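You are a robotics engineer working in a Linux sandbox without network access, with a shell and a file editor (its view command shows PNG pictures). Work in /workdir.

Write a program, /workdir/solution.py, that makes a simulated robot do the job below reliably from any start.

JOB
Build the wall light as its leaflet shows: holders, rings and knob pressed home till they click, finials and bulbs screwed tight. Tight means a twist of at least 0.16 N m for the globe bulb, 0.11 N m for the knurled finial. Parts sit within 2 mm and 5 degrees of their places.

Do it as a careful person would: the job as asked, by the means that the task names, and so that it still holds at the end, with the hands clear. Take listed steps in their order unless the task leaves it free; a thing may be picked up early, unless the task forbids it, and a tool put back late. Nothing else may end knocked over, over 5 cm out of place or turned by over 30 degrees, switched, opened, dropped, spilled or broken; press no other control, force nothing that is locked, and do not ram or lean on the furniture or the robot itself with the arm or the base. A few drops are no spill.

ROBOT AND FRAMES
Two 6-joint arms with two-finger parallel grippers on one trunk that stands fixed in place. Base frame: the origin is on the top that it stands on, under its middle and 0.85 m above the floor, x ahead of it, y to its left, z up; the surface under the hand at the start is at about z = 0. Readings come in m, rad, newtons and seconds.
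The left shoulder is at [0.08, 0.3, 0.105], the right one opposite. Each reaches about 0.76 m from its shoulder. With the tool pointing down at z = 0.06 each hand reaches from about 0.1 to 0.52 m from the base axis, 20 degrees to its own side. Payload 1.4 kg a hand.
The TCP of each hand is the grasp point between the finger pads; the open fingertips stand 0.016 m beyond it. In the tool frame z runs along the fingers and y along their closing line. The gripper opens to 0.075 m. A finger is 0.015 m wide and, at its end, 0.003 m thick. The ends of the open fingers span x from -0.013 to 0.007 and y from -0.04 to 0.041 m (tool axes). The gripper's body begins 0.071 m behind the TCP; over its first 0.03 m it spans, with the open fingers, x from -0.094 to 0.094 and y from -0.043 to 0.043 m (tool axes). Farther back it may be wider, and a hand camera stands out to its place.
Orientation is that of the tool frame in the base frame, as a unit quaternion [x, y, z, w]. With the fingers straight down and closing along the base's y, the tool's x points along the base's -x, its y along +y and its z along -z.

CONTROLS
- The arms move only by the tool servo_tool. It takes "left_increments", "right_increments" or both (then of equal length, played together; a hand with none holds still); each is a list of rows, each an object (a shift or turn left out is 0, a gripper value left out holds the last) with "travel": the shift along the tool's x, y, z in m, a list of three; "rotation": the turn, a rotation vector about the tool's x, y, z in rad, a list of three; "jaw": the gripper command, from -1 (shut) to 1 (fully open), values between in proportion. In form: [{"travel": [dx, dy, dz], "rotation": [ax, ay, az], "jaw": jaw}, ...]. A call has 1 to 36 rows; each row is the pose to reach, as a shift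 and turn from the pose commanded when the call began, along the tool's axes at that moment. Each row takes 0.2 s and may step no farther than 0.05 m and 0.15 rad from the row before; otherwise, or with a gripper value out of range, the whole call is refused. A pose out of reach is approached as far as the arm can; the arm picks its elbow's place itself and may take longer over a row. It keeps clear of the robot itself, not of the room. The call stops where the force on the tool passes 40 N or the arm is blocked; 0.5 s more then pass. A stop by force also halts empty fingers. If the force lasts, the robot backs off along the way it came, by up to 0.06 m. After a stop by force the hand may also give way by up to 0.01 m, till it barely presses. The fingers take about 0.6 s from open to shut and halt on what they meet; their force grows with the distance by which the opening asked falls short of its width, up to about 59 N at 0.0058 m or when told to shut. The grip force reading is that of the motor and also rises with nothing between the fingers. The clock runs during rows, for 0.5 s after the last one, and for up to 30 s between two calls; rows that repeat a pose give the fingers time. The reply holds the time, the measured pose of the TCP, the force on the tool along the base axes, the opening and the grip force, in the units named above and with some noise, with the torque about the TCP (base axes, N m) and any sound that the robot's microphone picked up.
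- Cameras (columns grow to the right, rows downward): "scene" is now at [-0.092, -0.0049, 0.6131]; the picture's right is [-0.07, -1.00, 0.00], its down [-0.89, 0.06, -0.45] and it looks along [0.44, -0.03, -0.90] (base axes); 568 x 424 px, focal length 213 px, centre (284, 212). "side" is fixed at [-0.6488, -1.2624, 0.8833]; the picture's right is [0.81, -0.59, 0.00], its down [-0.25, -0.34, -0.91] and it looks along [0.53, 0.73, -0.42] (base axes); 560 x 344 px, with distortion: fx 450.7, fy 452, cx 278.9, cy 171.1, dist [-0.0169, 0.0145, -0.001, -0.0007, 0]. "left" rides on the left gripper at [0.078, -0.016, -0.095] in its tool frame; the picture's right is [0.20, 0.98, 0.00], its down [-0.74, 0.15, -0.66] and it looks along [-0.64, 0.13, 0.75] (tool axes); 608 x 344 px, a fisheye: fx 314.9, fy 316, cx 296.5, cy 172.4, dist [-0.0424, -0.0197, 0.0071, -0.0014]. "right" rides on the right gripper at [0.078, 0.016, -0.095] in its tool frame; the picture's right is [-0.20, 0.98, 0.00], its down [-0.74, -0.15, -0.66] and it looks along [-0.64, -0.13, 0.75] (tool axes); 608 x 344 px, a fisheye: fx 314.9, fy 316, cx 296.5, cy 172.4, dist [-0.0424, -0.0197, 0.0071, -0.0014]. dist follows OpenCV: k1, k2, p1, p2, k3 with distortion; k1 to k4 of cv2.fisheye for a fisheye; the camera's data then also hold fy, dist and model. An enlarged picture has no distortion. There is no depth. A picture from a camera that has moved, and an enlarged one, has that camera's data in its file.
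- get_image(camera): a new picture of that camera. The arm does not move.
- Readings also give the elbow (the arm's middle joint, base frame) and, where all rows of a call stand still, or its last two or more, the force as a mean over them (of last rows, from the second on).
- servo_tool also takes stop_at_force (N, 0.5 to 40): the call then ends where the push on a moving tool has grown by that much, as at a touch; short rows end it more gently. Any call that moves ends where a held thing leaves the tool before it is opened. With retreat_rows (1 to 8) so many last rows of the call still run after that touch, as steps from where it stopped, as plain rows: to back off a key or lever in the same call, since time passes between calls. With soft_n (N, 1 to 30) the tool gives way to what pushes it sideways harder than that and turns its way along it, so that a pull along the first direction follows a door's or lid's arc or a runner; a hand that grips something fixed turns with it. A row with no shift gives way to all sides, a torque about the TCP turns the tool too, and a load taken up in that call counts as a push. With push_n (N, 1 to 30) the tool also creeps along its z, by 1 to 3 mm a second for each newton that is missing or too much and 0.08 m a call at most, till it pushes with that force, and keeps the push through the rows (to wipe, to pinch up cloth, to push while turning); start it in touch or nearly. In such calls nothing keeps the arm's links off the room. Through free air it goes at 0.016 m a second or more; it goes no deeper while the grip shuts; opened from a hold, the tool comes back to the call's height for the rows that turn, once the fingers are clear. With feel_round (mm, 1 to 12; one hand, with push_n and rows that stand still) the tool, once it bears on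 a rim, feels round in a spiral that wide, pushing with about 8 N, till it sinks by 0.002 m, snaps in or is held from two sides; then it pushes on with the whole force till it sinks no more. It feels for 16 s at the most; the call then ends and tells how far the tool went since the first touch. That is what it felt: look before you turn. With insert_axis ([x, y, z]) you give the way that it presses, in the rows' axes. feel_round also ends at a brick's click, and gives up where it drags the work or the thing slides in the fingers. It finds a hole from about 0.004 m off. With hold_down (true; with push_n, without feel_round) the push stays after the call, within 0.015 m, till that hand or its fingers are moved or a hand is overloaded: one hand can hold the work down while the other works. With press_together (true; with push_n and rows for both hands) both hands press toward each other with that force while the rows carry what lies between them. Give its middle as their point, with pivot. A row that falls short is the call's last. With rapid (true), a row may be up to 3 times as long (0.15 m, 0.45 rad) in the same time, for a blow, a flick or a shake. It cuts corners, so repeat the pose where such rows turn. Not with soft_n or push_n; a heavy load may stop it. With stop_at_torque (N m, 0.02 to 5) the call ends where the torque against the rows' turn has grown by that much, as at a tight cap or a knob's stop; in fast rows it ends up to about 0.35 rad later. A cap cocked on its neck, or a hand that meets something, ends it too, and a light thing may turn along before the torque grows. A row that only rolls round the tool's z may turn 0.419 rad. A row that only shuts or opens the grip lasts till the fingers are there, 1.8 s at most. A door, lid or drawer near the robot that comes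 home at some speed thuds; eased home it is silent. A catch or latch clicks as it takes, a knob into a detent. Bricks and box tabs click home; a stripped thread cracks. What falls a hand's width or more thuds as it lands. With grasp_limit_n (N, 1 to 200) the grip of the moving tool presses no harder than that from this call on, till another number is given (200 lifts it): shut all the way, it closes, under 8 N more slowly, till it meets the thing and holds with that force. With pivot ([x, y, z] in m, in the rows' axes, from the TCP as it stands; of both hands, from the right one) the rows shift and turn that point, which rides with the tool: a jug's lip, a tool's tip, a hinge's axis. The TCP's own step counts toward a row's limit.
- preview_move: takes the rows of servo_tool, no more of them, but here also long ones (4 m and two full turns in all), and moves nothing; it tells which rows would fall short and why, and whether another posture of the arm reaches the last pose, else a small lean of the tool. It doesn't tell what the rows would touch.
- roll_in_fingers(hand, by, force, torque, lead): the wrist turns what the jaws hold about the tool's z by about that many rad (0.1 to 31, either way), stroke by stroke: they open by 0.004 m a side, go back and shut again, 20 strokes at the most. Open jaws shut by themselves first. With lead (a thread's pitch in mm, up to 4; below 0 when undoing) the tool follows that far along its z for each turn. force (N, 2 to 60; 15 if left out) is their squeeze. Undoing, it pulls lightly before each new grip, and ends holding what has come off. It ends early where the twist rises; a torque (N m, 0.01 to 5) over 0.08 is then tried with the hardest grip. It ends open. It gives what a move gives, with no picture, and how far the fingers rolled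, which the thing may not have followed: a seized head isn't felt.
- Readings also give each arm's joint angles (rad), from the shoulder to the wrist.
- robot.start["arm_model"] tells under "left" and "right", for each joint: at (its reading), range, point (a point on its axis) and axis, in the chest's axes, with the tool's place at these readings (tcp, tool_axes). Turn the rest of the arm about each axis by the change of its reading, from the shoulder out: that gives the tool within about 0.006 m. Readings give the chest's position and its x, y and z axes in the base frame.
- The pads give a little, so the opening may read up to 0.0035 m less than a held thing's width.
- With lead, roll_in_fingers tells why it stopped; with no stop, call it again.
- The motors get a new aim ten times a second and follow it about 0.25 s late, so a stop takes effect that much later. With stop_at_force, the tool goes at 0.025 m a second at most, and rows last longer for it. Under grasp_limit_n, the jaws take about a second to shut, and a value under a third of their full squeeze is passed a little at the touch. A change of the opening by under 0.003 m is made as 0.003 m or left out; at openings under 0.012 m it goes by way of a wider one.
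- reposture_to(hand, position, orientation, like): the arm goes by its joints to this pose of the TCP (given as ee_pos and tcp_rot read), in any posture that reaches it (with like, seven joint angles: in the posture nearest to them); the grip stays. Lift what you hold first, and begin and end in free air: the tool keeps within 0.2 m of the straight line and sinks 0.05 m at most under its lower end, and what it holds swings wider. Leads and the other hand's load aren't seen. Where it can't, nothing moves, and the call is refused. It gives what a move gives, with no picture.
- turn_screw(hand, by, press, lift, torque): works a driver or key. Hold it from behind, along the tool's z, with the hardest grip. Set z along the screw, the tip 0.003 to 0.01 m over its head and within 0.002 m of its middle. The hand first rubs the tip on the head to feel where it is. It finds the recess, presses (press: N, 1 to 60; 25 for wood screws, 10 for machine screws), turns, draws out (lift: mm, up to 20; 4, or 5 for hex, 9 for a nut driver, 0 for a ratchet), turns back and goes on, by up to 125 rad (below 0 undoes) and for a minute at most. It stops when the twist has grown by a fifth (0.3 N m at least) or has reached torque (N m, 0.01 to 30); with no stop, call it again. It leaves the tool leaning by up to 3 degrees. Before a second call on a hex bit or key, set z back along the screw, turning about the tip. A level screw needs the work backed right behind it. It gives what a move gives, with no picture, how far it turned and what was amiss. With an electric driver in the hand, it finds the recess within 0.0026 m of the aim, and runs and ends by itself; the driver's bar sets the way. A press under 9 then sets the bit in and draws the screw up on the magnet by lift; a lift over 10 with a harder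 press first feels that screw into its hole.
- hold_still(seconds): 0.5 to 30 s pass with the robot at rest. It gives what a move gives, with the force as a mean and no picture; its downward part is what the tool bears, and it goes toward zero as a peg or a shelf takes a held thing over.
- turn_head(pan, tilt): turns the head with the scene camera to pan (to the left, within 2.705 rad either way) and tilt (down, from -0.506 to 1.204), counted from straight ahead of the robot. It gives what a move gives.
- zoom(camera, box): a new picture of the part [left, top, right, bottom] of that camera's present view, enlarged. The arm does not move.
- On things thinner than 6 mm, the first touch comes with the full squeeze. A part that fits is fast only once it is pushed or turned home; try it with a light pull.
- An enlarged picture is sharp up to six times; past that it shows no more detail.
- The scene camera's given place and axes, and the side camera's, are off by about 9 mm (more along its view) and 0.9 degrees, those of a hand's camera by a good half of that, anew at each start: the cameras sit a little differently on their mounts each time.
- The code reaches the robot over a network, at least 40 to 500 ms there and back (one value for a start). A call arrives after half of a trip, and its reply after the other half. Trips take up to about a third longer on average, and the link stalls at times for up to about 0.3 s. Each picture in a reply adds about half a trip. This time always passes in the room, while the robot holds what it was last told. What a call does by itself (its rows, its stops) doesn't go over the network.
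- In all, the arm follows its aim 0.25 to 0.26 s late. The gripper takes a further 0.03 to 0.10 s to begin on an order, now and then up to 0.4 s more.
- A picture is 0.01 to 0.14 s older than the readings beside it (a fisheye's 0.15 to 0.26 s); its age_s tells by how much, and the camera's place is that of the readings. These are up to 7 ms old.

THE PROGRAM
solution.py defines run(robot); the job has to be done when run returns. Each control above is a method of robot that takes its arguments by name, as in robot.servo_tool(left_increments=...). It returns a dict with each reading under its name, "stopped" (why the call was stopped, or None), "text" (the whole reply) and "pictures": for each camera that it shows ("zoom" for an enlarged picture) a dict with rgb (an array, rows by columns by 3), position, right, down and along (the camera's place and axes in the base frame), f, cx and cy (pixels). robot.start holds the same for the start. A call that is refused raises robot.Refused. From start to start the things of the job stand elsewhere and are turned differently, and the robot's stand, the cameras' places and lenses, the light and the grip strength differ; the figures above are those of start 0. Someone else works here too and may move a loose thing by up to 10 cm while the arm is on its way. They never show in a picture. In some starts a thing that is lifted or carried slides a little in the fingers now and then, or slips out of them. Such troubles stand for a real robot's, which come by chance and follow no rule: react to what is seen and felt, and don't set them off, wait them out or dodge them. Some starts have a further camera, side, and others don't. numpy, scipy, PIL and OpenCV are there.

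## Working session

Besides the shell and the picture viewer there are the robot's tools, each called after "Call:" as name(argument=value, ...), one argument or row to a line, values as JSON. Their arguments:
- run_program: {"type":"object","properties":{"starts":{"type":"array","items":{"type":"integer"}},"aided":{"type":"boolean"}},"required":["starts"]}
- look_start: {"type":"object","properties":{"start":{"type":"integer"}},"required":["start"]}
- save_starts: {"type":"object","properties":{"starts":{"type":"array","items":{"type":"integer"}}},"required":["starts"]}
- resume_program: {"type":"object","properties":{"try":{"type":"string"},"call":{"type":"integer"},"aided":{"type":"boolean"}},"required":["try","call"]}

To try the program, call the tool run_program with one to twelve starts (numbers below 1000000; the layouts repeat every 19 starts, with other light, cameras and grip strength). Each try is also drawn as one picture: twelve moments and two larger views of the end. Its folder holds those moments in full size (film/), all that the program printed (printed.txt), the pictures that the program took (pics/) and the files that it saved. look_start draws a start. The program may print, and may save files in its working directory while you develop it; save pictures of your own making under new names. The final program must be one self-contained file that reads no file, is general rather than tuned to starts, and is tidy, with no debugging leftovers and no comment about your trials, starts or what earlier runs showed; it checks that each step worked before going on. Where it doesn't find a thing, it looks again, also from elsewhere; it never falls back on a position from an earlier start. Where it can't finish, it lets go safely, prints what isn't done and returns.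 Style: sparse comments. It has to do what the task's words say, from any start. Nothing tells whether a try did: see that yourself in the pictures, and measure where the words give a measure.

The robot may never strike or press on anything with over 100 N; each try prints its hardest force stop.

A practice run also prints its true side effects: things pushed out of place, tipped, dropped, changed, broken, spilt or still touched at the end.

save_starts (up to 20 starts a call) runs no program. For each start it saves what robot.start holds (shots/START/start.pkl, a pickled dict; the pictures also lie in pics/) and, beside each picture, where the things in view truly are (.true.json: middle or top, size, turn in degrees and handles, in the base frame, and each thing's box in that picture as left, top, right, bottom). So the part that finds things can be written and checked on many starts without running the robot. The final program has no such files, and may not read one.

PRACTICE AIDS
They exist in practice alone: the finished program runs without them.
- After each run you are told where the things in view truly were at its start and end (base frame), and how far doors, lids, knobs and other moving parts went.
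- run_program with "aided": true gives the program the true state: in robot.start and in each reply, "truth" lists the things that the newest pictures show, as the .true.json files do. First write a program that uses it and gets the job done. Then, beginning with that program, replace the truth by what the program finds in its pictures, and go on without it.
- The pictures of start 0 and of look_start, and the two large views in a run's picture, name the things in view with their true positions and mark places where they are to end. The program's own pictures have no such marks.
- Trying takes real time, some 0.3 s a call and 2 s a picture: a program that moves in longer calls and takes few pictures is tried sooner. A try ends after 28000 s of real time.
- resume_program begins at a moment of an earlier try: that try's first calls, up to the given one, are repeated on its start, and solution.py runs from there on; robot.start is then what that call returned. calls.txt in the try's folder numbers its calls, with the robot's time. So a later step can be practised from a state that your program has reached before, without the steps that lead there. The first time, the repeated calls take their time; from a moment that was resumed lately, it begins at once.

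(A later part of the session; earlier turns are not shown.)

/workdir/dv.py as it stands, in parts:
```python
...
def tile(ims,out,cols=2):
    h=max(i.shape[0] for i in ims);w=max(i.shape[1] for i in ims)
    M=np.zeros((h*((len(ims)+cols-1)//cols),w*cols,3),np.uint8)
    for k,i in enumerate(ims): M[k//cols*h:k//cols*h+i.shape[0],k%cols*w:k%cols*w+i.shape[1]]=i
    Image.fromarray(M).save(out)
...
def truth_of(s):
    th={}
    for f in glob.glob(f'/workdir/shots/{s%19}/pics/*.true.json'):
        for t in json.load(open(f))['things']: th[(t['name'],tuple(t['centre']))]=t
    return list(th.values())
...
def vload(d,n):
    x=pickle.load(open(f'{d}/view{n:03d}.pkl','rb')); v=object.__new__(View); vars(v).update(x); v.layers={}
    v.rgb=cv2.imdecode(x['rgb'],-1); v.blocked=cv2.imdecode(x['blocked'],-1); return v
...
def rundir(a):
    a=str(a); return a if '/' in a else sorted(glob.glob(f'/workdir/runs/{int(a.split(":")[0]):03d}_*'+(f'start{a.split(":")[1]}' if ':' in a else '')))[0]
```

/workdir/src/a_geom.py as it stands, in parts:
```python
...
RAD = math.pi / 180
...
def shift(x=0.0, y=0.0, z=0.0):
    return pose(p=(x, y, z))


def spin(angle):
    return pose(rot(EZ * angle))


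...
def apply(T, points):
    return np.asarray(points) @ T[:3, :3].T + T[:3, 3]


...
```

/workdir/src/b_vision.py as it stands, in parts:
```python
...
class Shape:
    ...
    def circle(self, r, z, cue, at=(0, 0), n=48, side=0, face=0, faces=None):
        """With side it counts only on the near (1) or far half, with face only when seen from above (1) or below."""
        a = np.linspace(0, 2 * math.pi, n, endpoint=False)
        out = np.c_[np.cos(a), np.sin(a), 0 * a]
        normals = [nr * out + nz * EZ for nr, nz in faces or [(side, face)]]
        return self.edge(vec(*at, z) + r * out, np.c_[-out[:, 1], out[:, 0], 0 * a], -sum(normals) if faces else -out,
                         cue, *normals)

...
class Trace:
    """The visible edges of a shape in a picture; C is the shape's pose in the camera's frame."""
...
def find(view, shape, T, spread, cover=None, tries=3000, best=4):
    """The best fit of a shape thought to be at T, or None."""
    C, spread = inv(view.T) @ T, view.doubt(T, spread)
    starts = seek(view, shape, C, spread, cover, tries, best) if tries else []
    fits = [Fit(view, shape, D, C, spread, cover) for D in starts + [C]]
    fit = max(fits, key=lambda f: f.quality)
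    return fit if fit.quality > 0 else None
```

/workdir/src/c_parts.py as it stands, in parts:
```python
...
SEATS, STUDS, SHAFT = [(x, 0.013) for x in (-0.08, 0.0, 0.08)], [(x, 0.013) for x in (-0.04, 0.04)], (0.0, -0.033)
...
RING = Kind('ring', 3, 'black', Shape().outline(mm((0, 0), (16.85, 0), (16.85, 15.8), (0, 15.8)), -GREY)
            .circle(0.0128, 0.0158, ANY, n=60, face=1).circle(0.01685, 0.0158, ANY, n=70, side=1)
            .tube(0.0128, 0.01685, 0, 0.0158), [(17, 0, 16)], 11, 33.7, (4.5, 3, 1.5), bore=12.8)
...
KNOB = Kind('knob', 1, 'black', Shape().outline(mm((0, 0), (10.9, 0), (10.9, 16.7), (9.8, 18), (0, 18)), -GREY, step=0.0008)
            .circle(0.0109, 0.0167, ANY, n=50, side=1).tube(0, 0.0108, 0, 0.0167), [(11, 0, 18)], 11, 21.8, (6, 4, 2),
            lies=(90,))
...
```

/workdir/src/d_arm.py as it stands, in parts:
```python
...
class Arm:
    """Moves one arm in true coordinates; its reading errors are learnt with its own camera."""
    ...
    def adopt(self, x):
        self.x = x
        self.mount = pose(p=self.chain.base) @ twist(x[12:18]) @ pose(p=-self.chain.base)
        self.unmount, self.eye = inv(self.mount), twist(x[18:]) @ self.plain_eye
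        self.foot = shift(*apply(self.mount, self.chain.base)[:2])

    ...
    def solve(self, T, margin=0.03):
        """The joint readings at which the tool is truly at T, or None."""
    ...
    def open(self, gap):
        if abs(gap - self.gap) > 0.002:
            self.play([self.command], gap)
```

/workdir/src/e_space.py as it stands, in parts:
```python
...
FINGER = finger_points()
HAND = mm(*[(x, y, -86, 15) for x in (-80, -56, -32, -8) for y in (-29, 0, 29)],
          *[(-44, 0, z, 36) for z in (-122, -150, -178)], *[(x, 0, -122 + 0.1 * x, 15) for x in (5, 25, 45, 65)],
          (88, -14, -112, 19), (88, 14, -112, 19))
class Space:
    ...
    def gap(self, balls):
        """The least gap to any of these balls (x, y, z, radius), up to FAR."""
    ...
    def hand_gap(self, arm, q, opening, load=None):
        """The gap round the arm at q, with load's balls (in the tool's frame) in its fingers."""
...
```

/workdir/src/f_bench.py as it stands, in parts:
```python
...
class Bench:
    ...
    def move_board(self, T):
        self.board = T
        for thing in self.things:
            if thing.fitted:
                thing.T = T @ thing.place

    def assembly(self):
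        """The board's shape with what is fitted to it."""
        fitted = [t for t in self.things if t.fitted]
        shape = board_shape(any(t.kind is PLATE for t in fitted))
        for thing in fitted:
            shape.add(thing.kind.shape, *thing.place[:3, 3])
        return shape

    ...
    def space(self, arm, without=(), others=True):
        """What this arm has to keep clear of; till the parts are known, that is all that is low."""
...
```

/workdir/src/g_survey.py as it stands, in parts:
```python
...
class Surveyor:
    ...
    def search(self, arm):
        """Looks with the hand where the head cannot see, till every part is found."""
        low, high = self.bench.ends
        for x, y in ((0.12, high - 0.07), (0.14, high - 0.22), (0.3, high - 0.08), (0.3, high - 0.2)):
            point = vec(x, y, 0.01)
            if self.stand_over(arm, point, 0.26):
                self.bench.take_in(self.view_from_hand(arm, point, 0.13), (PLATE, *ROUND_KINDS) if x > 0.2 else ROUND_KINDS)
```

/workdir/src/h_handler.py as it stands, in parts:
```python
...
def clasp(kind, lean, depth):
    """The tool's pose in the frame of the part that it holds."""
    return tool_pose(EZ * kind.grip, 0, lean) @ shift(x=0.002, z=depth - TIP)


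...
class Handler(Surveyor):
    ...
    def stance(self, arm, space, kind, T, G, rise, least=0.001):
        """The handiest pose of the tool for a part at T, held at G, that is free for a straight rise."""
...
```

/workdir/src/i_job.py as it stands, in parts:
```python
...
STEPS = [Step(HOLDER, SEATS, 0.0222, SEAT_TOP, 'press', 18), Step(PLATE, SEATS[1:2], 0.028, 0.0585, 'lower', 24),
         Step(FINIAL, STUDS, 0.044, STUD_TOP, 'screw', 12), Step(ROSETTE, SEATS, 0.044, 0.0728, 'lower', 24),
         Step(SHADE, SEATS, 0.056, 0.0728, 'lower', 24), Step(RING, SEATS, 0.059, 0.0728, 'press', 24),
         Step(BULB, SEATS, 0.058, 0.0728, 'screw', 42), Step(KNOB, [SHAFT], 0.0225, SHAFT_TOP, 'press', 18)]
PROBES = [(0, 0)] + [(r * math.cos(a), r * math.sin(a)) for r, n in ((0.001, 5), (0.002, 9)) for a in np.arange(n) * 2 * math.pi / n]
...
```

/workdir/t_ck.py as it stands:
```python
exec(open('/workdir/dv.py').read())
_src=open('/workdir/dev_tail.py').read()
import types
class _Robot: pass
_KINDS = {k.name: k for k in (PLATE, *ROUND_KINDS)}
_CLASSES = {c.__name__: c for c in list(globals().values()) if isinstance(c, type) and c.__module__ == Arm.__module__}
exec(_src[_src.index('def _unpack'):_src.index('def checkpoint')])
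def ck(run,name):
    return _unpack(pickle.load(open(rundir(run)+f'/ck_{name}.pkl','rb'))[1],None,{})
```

```bash
cd /workdir
sed -i 's/Step(BULB, SEATS, 0.058,/Step(BULB, SEATS, 0.055,/' src/i_job.py
cat > t_put.py <<'E'
exec(open('/workdir/t_ck.py').read())
job=ck(25,'ring2'); job.__class__=Job; bench=job.bench
for a in job.arms: a.adopt(Arm.USUAL.copy()); a.refused=[]
T0=[T.copy() for T,_,_ in bench.trays]; ends=bench.ends
def thing(kind,place):
    t=object.__new__(Thing); t.kind,t.place,t.score=kind,place,1; return t
for L in range(19):
    th=truth_of(L); b=[t for t in th if 'back' in t['name']][0]; c=b['centre']
    y0=min((0,.05,.1,.2,.3),key=lambda y:abs(y-c[1]))
    bench.trays=[(shift(.317,y0+d),h,p) for d,(_,h,p) in zip((.29,-.308),bench.trays)]; bench.ends=(y0-.433,y0+.425); bench.back=.442
    bench.things=[]; B=shift(c[0],c[1])@spin(b['yaw']*RAD); bench.move_board(B); out=[]
    for step in STEPS:
        for at in step.places:
            place=shift(*at,step.height); rise=step.entry-step.height+.014; res=[]
            for arm in job.arms:
                sp=bench.space(arm,others=False)
                for lean in range(-42,43,6):
                  if lean%12 and step.kind is not KNOB: continue
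                  for k,d in enumerate(step.kind.depths):
                    s=job.stance(arm,sp,step.kind,B@place,clasp(step.kind,lean*RAD,d),rise)
                    if s: res.append((s.cost+abs(lean*RAD)+.15*k,arm.name[0],lean,k)); break
            r=min(res,default=None)
            if r is None or r[0]>(0.9 if step.kind is not RING else 1.3) or step.kind is KNOB: out.append((step.kind.name,at[0],r and (round(r[0],2),)+r[1:]))
            bench.things.append(thing(step.kind,place)); bench.move_board(B)
    print(L,b['yaw'],out,flush=True)
E
time python3 t_put.py | sed 's/np.float64//g'
```

```text
0 -78.0 [('knob', 0.0, ((0.35), 'l', -6, 0))]
1 20.0 [('ring', -0.08, ((1.49), 'l', 0, 2)), ('knob', 0.0, ((0.09), 'l', 0, 0))]
2 -51.0 [('knob', 0.0, ((0.15), 'l', 0, 0))]
3 25.0 [('ring', -0.08, ((1.5), 'l', 0, 2)), ('ring', 0.0, ((1.4), 'l', 0, 2)), ('knob', 0.0, ((0.09), 'l', 0, 0))]
4 158.0 [('ring', 0.08, ((1.49), 'l', 0, 2)), ('knob', 0.0, ((0.1), 'l', 0, 0))]
5 -97.0 [('ring', 0.08, ((1.38), 'l', 0, 1)), ('knob', 0.0, ((1.16), 'l', 42, 0))]
6 8.0 [('ring', -0.08, ((1.49), 'l', 0, 2)), ('knob', 0.0, ((0.11), 'l', 0, 0))]
7 -147.0 [('ring', -0.08, ((1.4), 'l', 0, 1)), ('ring', 0.08, ((1.42), 'l', 0, 2)), ('knob', 0.0, ((0.24), 'l', 0, 0))]
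8 123.0 [('ring', 0.0, ((1.44), 'l', 0, 2)), ('ring', 0.08, ((1.48), 'l', 0, 2)), ('knob', 0.0, ((0.04), 'l', 0, 0))]
9 12.0 [('ring', -0.08, ((1.43), 'r', 24, 0)), ('knob', 0.0, ((0.08), 'l', 0, 0))]
10 -92.0 [('knob', 0.0, ((2.05), 'l', 36, 2))]
11 37.0 [('ring', -0.08, ((1.4), 'l', 0, 2)), ('knob', 0.0, ((0.04), 'l', 0, 0))]
12 54.0 [('ring', -0.08, ((1.45), 'l', 0, 2)), ('ring', 0.0, ((1.31), 'l', 0, 2)), ('knob', 0.0, ((0.05), 'l', 0, 0))]
13 159.0 [('ring', 0.08, ((1.49), 'l', 0, 2)), ('knob', 0.0, ((0.13), 'l', 0, 0))]
14 149.0 [('ring', -0.08, ((1.32), 'l', 0, 1)), ('ring', 0.08, ((1.45), 'l', 0, 2)), ('knob', 0.0, ((0.12), 'l', 0, 0))]
15 -8.0 [('knob', 0.0, ((0.08), 'l', 0, 0))]
16 -89.0 [('knob', 0.0, ((1.13), 'l', 42, 0))]
17 -60.0 [('knob', 0.0, ((0.18), 'l', 0, 0))]
18 -156.0 [('ring', 0.08, ((1.48), 'l', 0, 2)), ('knob', 0.0, ((0.16), 'l', 0, 0))]
real	0m59.521s
user	0m59.449s
sys	0m0.060s
```

```bash
cd /workdir && cat > t_put2.py <<'E'
s=open('/workdir/t_put.py').read(); exec(s[:s.index('for L in')])
for L in (10,5):
    th=truth_of(L); b=[t for t in th if 'back' in t['name']][0]; c=b['centre']
    y0=min((0,.05,.1,.2,.3),key=lambda y:abs(y-c[1]))
    bench.trays=[(shift(.317,y0+d),h,p) for d,(_,h,p) in zip((.29,-.308),bench.trays)]; bench.ends=(y0-.433,y0+.425); bench.back=.442
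    B=shift(c[0],c[1])@spin(b['yaw']*RAD); bench.things=[thing(st.kind,shift(*at,st.height)) for st in STEPS[:-1] for at in st.places]; bench.move_board(B)
    arm=job.arms[0]; sp=bench.space(arm,others=False); T=B@shift(*SHAFT,.0225)
    print(T[:3,3])
    for lean in (-12,0,12,24,36):
        row=[]
        for yaw in range(0,360,15):
            tool=T@spin(yaw*RAD)@clasp(KNOB,lean*RAD,.006); q=arm.solve(tool,.05); top=arm.solve(shift(z=.026)@tool,.04)
            row.append('  .' if q is None else '  ^' if top is None else '%3d'%(sp.hand_gap(arm,q,.032)*1e3))
        print(lean,' '.join(row))
E
python3 t_put2.py
```

```text
[0.286  0.2892 0.0225]
-12 -25 -27 -28 -26 -21 -23 -19 -23 -21 -26 -28 -27 -25 -13 -11   .   .   .   .   .   .   . -11 -13
0 -30 -26 -24 -21 -27 -27 -15 -27 -27 -21 -24 -26 -30 -28 -17   .   .   .   .   .   .   . -17 -28
12 -28 -25 -23 -20 -23 -22 -13 -22 -23 -20 -23 -25 -28 -30   .   .   .   .   .   .   .   .   . -30
24 -24 -24 -26 -19 -19 -17  -9 -17 -19 -19 -27 -24 -24   .   .   .   .   .   .   .   .   .   . -29
36 -23 -21 -18 -11  -6  -1  -1  -1  -6 -11 -18 -21 -23   .   .   .   .   .   .   .   .   .   .   .
[0.3112 0.204  0.0225]
-12 -24 -27 -28 -25 -21 -24 -19 -24 -22 -26 -28 -26 -25 -14   .   .   .   .   .   .   .  -9 -10 -13
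0 -29 -26 -25 -21 -27 -27 -16 -26 -27 -21 -24 -26 -30 -28   .   .   .   .   .   .   .  -9 -16 -28
12 -27 -25 -23 -21 -23 -23 -13 -22 -23 -20 -23 -25 -28   .   .   .   .   .   .   .   .   . -26 -30
24 -24 -24 -26 -20 -19 -17 -10 -17 -19 -19 -27 -24 -24   .   .   .   .   .   .   .   .   . -25 -29
36 -23 -21 -19 -12  -6  -1   3  -1  -5 -11 -18 -21   .   .   .   .   .   .   .   .   .   .   . -24
```

```bash
cd /workdir && cat >> t_put2.py <<'E'
    for lean in (36,42,48,54):
      for d in (.006,.002):
        tool=T@spin(90*RAD)@clasp(KNOB,lean*RAD,d); q=arm.solve(tool,.05)
        if q is None: print(lean,'ik'); continue
        tips=FINGER+(0,.016,0,0); balls=np.concatenate([HAND,tips]); loc=balls.copy(); balls[:,:3]=apply(tool,balls[:,:3])
        g=np.array([sp.gap(b[None]) for b in balls]); o=np.argsort(g)[:3]
        print(lean,d,'all %.1f'%(sp.hand_gap(arm,q,.032)*1e3),q.round(2),[((loc[i]*1e3).round().tolist(),(balls[i,:3]*1e3).round().tolist(),round(g[i]*1e3,1)) for i in o[:2]])
E
python3 t_put2.py | sed 's/np.float64//g' | grep -v "^[-0-9]* *-[0-9][0-9] -"
```

```text
[0.286  0.2892 0.0225]
36 0.006 all -1.8 [ 0.05 -0.6   2.64  0.47  1.58  0.02] [([88.0, 14.0, -112.0, 19.0], [142.0, 308.0, 79.0], (-7.0)), ([88.0, -14.0, -112.0, 19.0], [141.0, 280.0, 79.0], (-5.0))]
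36 0.002 all -6.6 [ 0.05 -0.62  2.64  0.5   1.58  0.02] [([88.0, 14.0, -112.0, 19.0], [140.0, 308.0, 83.0], (-11.7)), ([88.0, -14.0, -112.0, 19.0], [139.0, 280.0, 83.0], (-9.6))]
42 0.006 all -9.5 [ 0.06 -0.72  2.74  0.4   1.58  0.02] [([88.0, 14.0, -112.0, 19.0], [138.0, 308.0, 64.0], (-15.0)), ([88.0, -14.0, -112.0, 19.0], [137.0, 280.0, 64.0], (-12.9))]
42 0.002 all -15.0 [ 0.06 -0.74  2.73  0.42  1.58  0.02] [([88.0, 14.0, -112.0, 19.0], [135.0, 308.0, 67.0], (-20.2)), ([88.0, -14.0, -112.0, 19.0], [134.0, 280.0, 67.0], (-18.1))]
48 0.006 all -14.2 [ 0.06 -0.85  2.83  0.33  1.59  0.02] [([88.0, 14.0, -112.0, 19.0], [136.0, 308.0, 48.0], (-19.6)), ([88.0, -14.0, -112.0, 19.0], [135.0, 280.0, 48.0], (-17.5))]
48 0.002 all -20.2 [ 0.06 -0.87  2.82  0.36  1.59  0.02] [([88.0, 14.0, -112.0, 19.0], [133.0, 309.0, 51.0], (-25.5)), ([88.0, -14.0, -112.0, 19.0], [132.0, 281.0, 51.0], (-23.3))]
54 0.006 all -15.7 [ 0.06 -0.98  2.92  0.27  1.59  0.02] [([88.0, 14.0, -112.0, 19.0], [135.0, 308.0, 32.0], (-21.1)), ([88.0, -14.0, -112.0, 19.0], [134.0, 280.0, 32.0], (-18.9))]
54 0.002 all -22.2 [ 0.06 -1.01  2.91  0.3   1.59  0.02] [([88.0, 14.0, -112.0, 19.0], [132.0, 309.0, 35.0], (-27.5)), ([88.0, -14.0, -112.0, 19.0], [131.0, 281.0, 35.0], (-25.2))]
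[0.3112 0.204  0.0225]
36 0.006 all 3.3 [ 0.44 -0.37  2.52  0.38  1.75  0.27] [([-64.0, 16.0, -46.0, 6.0], [330.0, 218.0, 115.0], (4.0)), ([-34.0, 16.0, -13.0, 2.0], [326.0, 218.0, 71.0], (5.5))]
36 0.002 all 5.7 [ 0.45 -0.38  2.52  0.4   1.76  0.27] [([-64.0, 16.0, -46.0, 6.0], [328.0, 218.0, 119.0], (7.1)), ([-34.0, 16.0, -13.0, 2.0], [324.0, 219.0, 74.0], (8.5))]
42 0.006 all 7.0 [ 0.47 -0.45  2.62  0.27  1.8   0.27] [([7.0, 16.0, 16.0, 0.0], [311.0, 220.0, 24.0], (7.5)), ([7.0, 19.0, 16.0, 0.0], [311.0, 223.0, 24.0], (7.5))]
42 0.002 all 9.4 [ 0.48 -0.47  2.62  0.29  1.8   0.27] [([-34.0, 16.0, -13.0, 2.0], [319.0, 219.0, 75.0], (12.5)), ([-27.0, 16.0, -4.0, 1.0], [320.0, 219.0, 63.0], (12.6))]
48 0.006 all 9.6 [ 0.51 -0.53  2.72  0.15  1.85  0.27] [([7.0, 16.0, 16.0, 0.0], [312.0, 220.0, 24.0], (7.0)), ([7.0, 19.0, 16.0, 0.0], [312.0, 223.0, 24.0], (7.0))]
48 0.002 all 11.9 [ 0.51 -0.55  2.72  0.18  1.85  0.27] [([7.0, 16.0, 16.0, 0.0], [309.0, 220.0, 26.0], (12.4)), ([7.0, 19.0, 16.0, 0.0], [309.0, 224.0, 26.0], (12.4))]
54 0.006 all 11.8 [ 0.54 -0.6   2.82  0.02  1.9   0.26] [([7.0, 16.0, 16.0, 0.0], [313.0, 220.0, 23.0], (6.8)), ([7.0, 19.0, 16.0, 0.0], [313.0, 223.0, 23.0], (6.8))]
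54 0.002 all 11.8 [ 0.55 -0.63  2.82  0.05  1.91  0.27] [([7.0, 16.0, 16.0, 0.0], [309.0, 220.0, 26.0], (11.5)), ([7.0, 19.0, 16.0, 0.0], [310.0, 224.0, 26.0], (11.5))]
```

```bash
cd /workdir && cat >> dv.py <<'E'
def marks(view,shape,C,cover=None,k=1.5):
    im=cv2.resize(view.rgb,None,fx=k,fy=k,interpolation=cv2.INTER_CUBIC); tr=Trace(view,shape,C,cover); o,g=tr.search(2)
    for u,ok in zip(tr.uv,(abs(o)<1.2)&(g>.05)): cv2.circle(im,tuple(np.round(((u+.5)*k-.5)*8).astype(int)),11,(0,255,0) if ok else (255,0,255),-1,cv2.LINE_AA,3)
    return im
E
python3 - <<'E'
exec(open('/workdir/t_ck.py').read())
j=ck(25,'ring2'); 
for t in j.bench.things:
    if t.kind is RING and t.fitted: t.place[2,3]=.059
sh=j.bench.assembly(); ims=[]
v=vload(rundir(27),502); f=find(v,sh,j.bench.board,np.diag((.002,.002,.0005,.002,.002,.01))); print(f.quality); ims.append(marks(v,sh,f.C))
j=ck(25,'shade2'); sh=j.bench.assembly()
v=vload(rundir(25),534); f=find(v,sh,j.bench.board,np.diag((.002,.002,.0005,.002,.002,.01))); print(f.quality); ims.append(marks(v,sh,f.C))
tile(ims,'tmp/a.png',2)
E
```

```text
0.3526717557251908
0.4768856447688564
```

View /workdir/tmp/a.png

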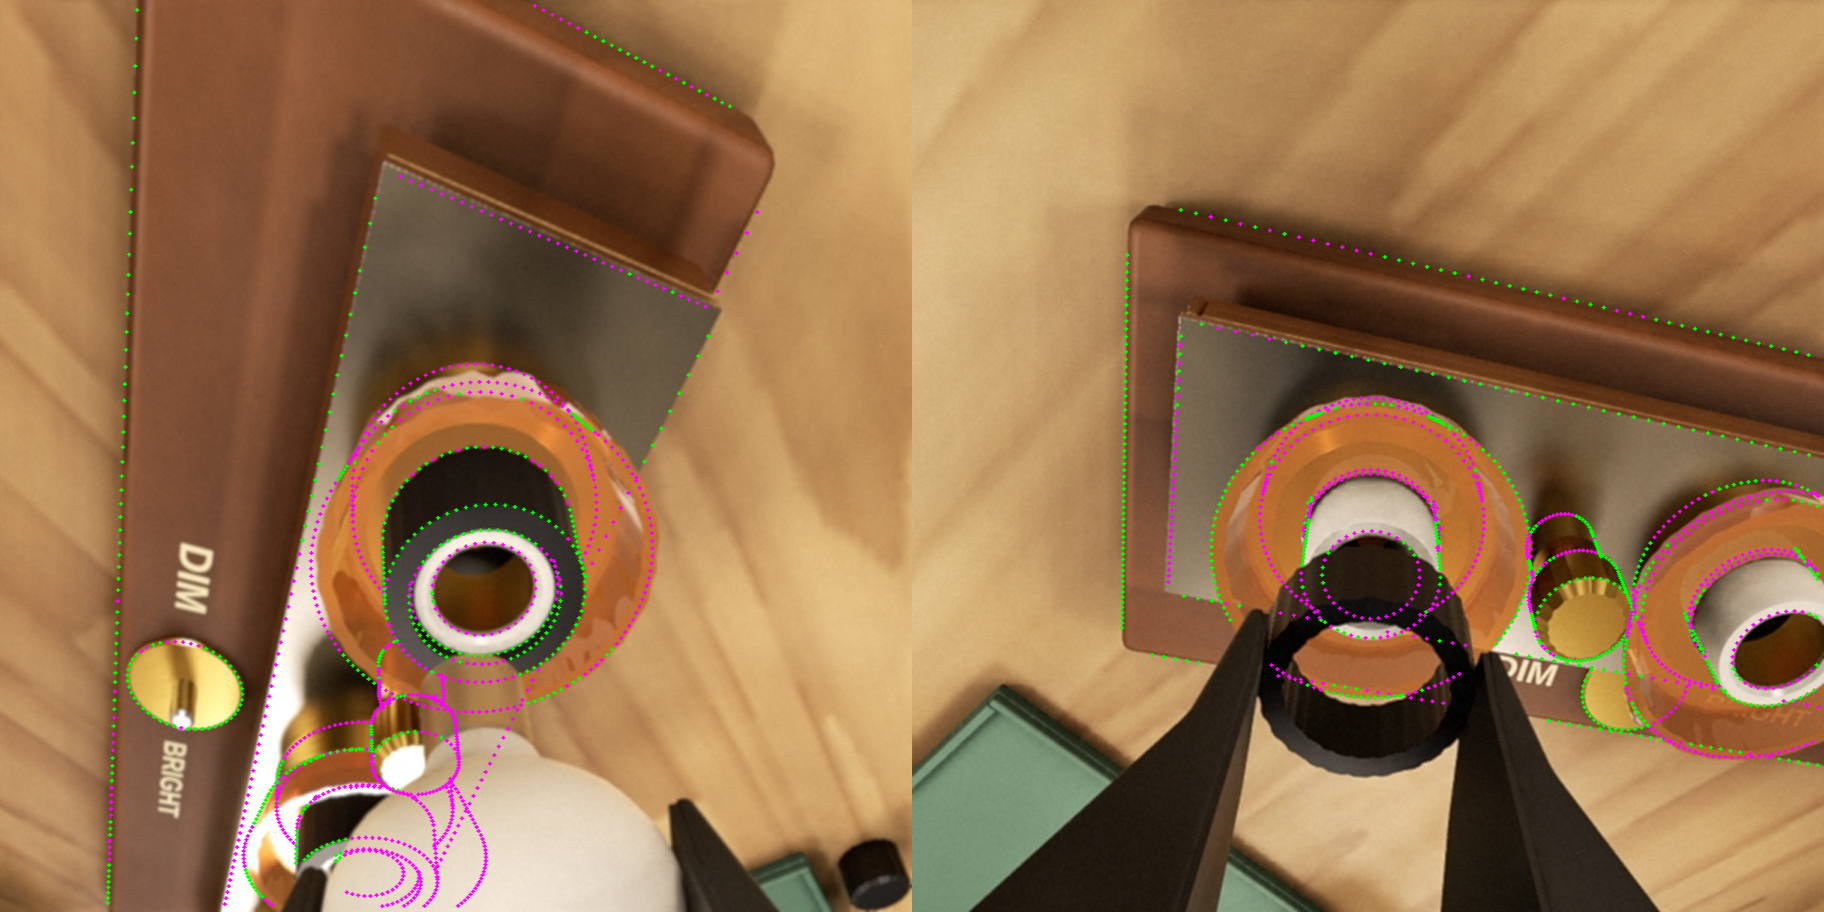

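```bash
cd /workdir && ls && wc -l src/*.py
```

```text
ba.py
dev_base.py
dev_tail.py
dv.py
ex
exp.py
mk.py
mont.py
pics
runs
shots
show.py
solution.py
src
start0
t_b4.py
t_b5.py
t_bd.py
t_board.py
t_board2.py
t_board3.py
t_cal.py
t_cal2.py
t_cal3.py
t_cal4.py
t_cal5.py
t_ck.py
t_close.py
t_col.py
t_d2.py
t_dims.py
t_f.py
t_fing.py
t_fing2.py
t_grip.py
t_guard.py
t_guard2.py
t_k2.py
t_k3.py
t_kin.py
t_l.py
t_lag.py
t_map.py
t_parts.py
t_ph.py
t_put.py
t_put2.py
t_reach.py
t_rect.py
t_spot.py
t_spot2.py
t_tiles.py
t_tray.py
t_v.py
t_z.py
tmp
vw.py
  191 src/a_geom.py
  363 src/b_vision.py
  277 src/c_parts.py
  217 src/d_arm.py
  121 src/e_space.py
  208 src/f_bench.py
  130 src/g_survey.py
  277 src/h_handler.py
  157 src/i_job.py
 1941 total
```

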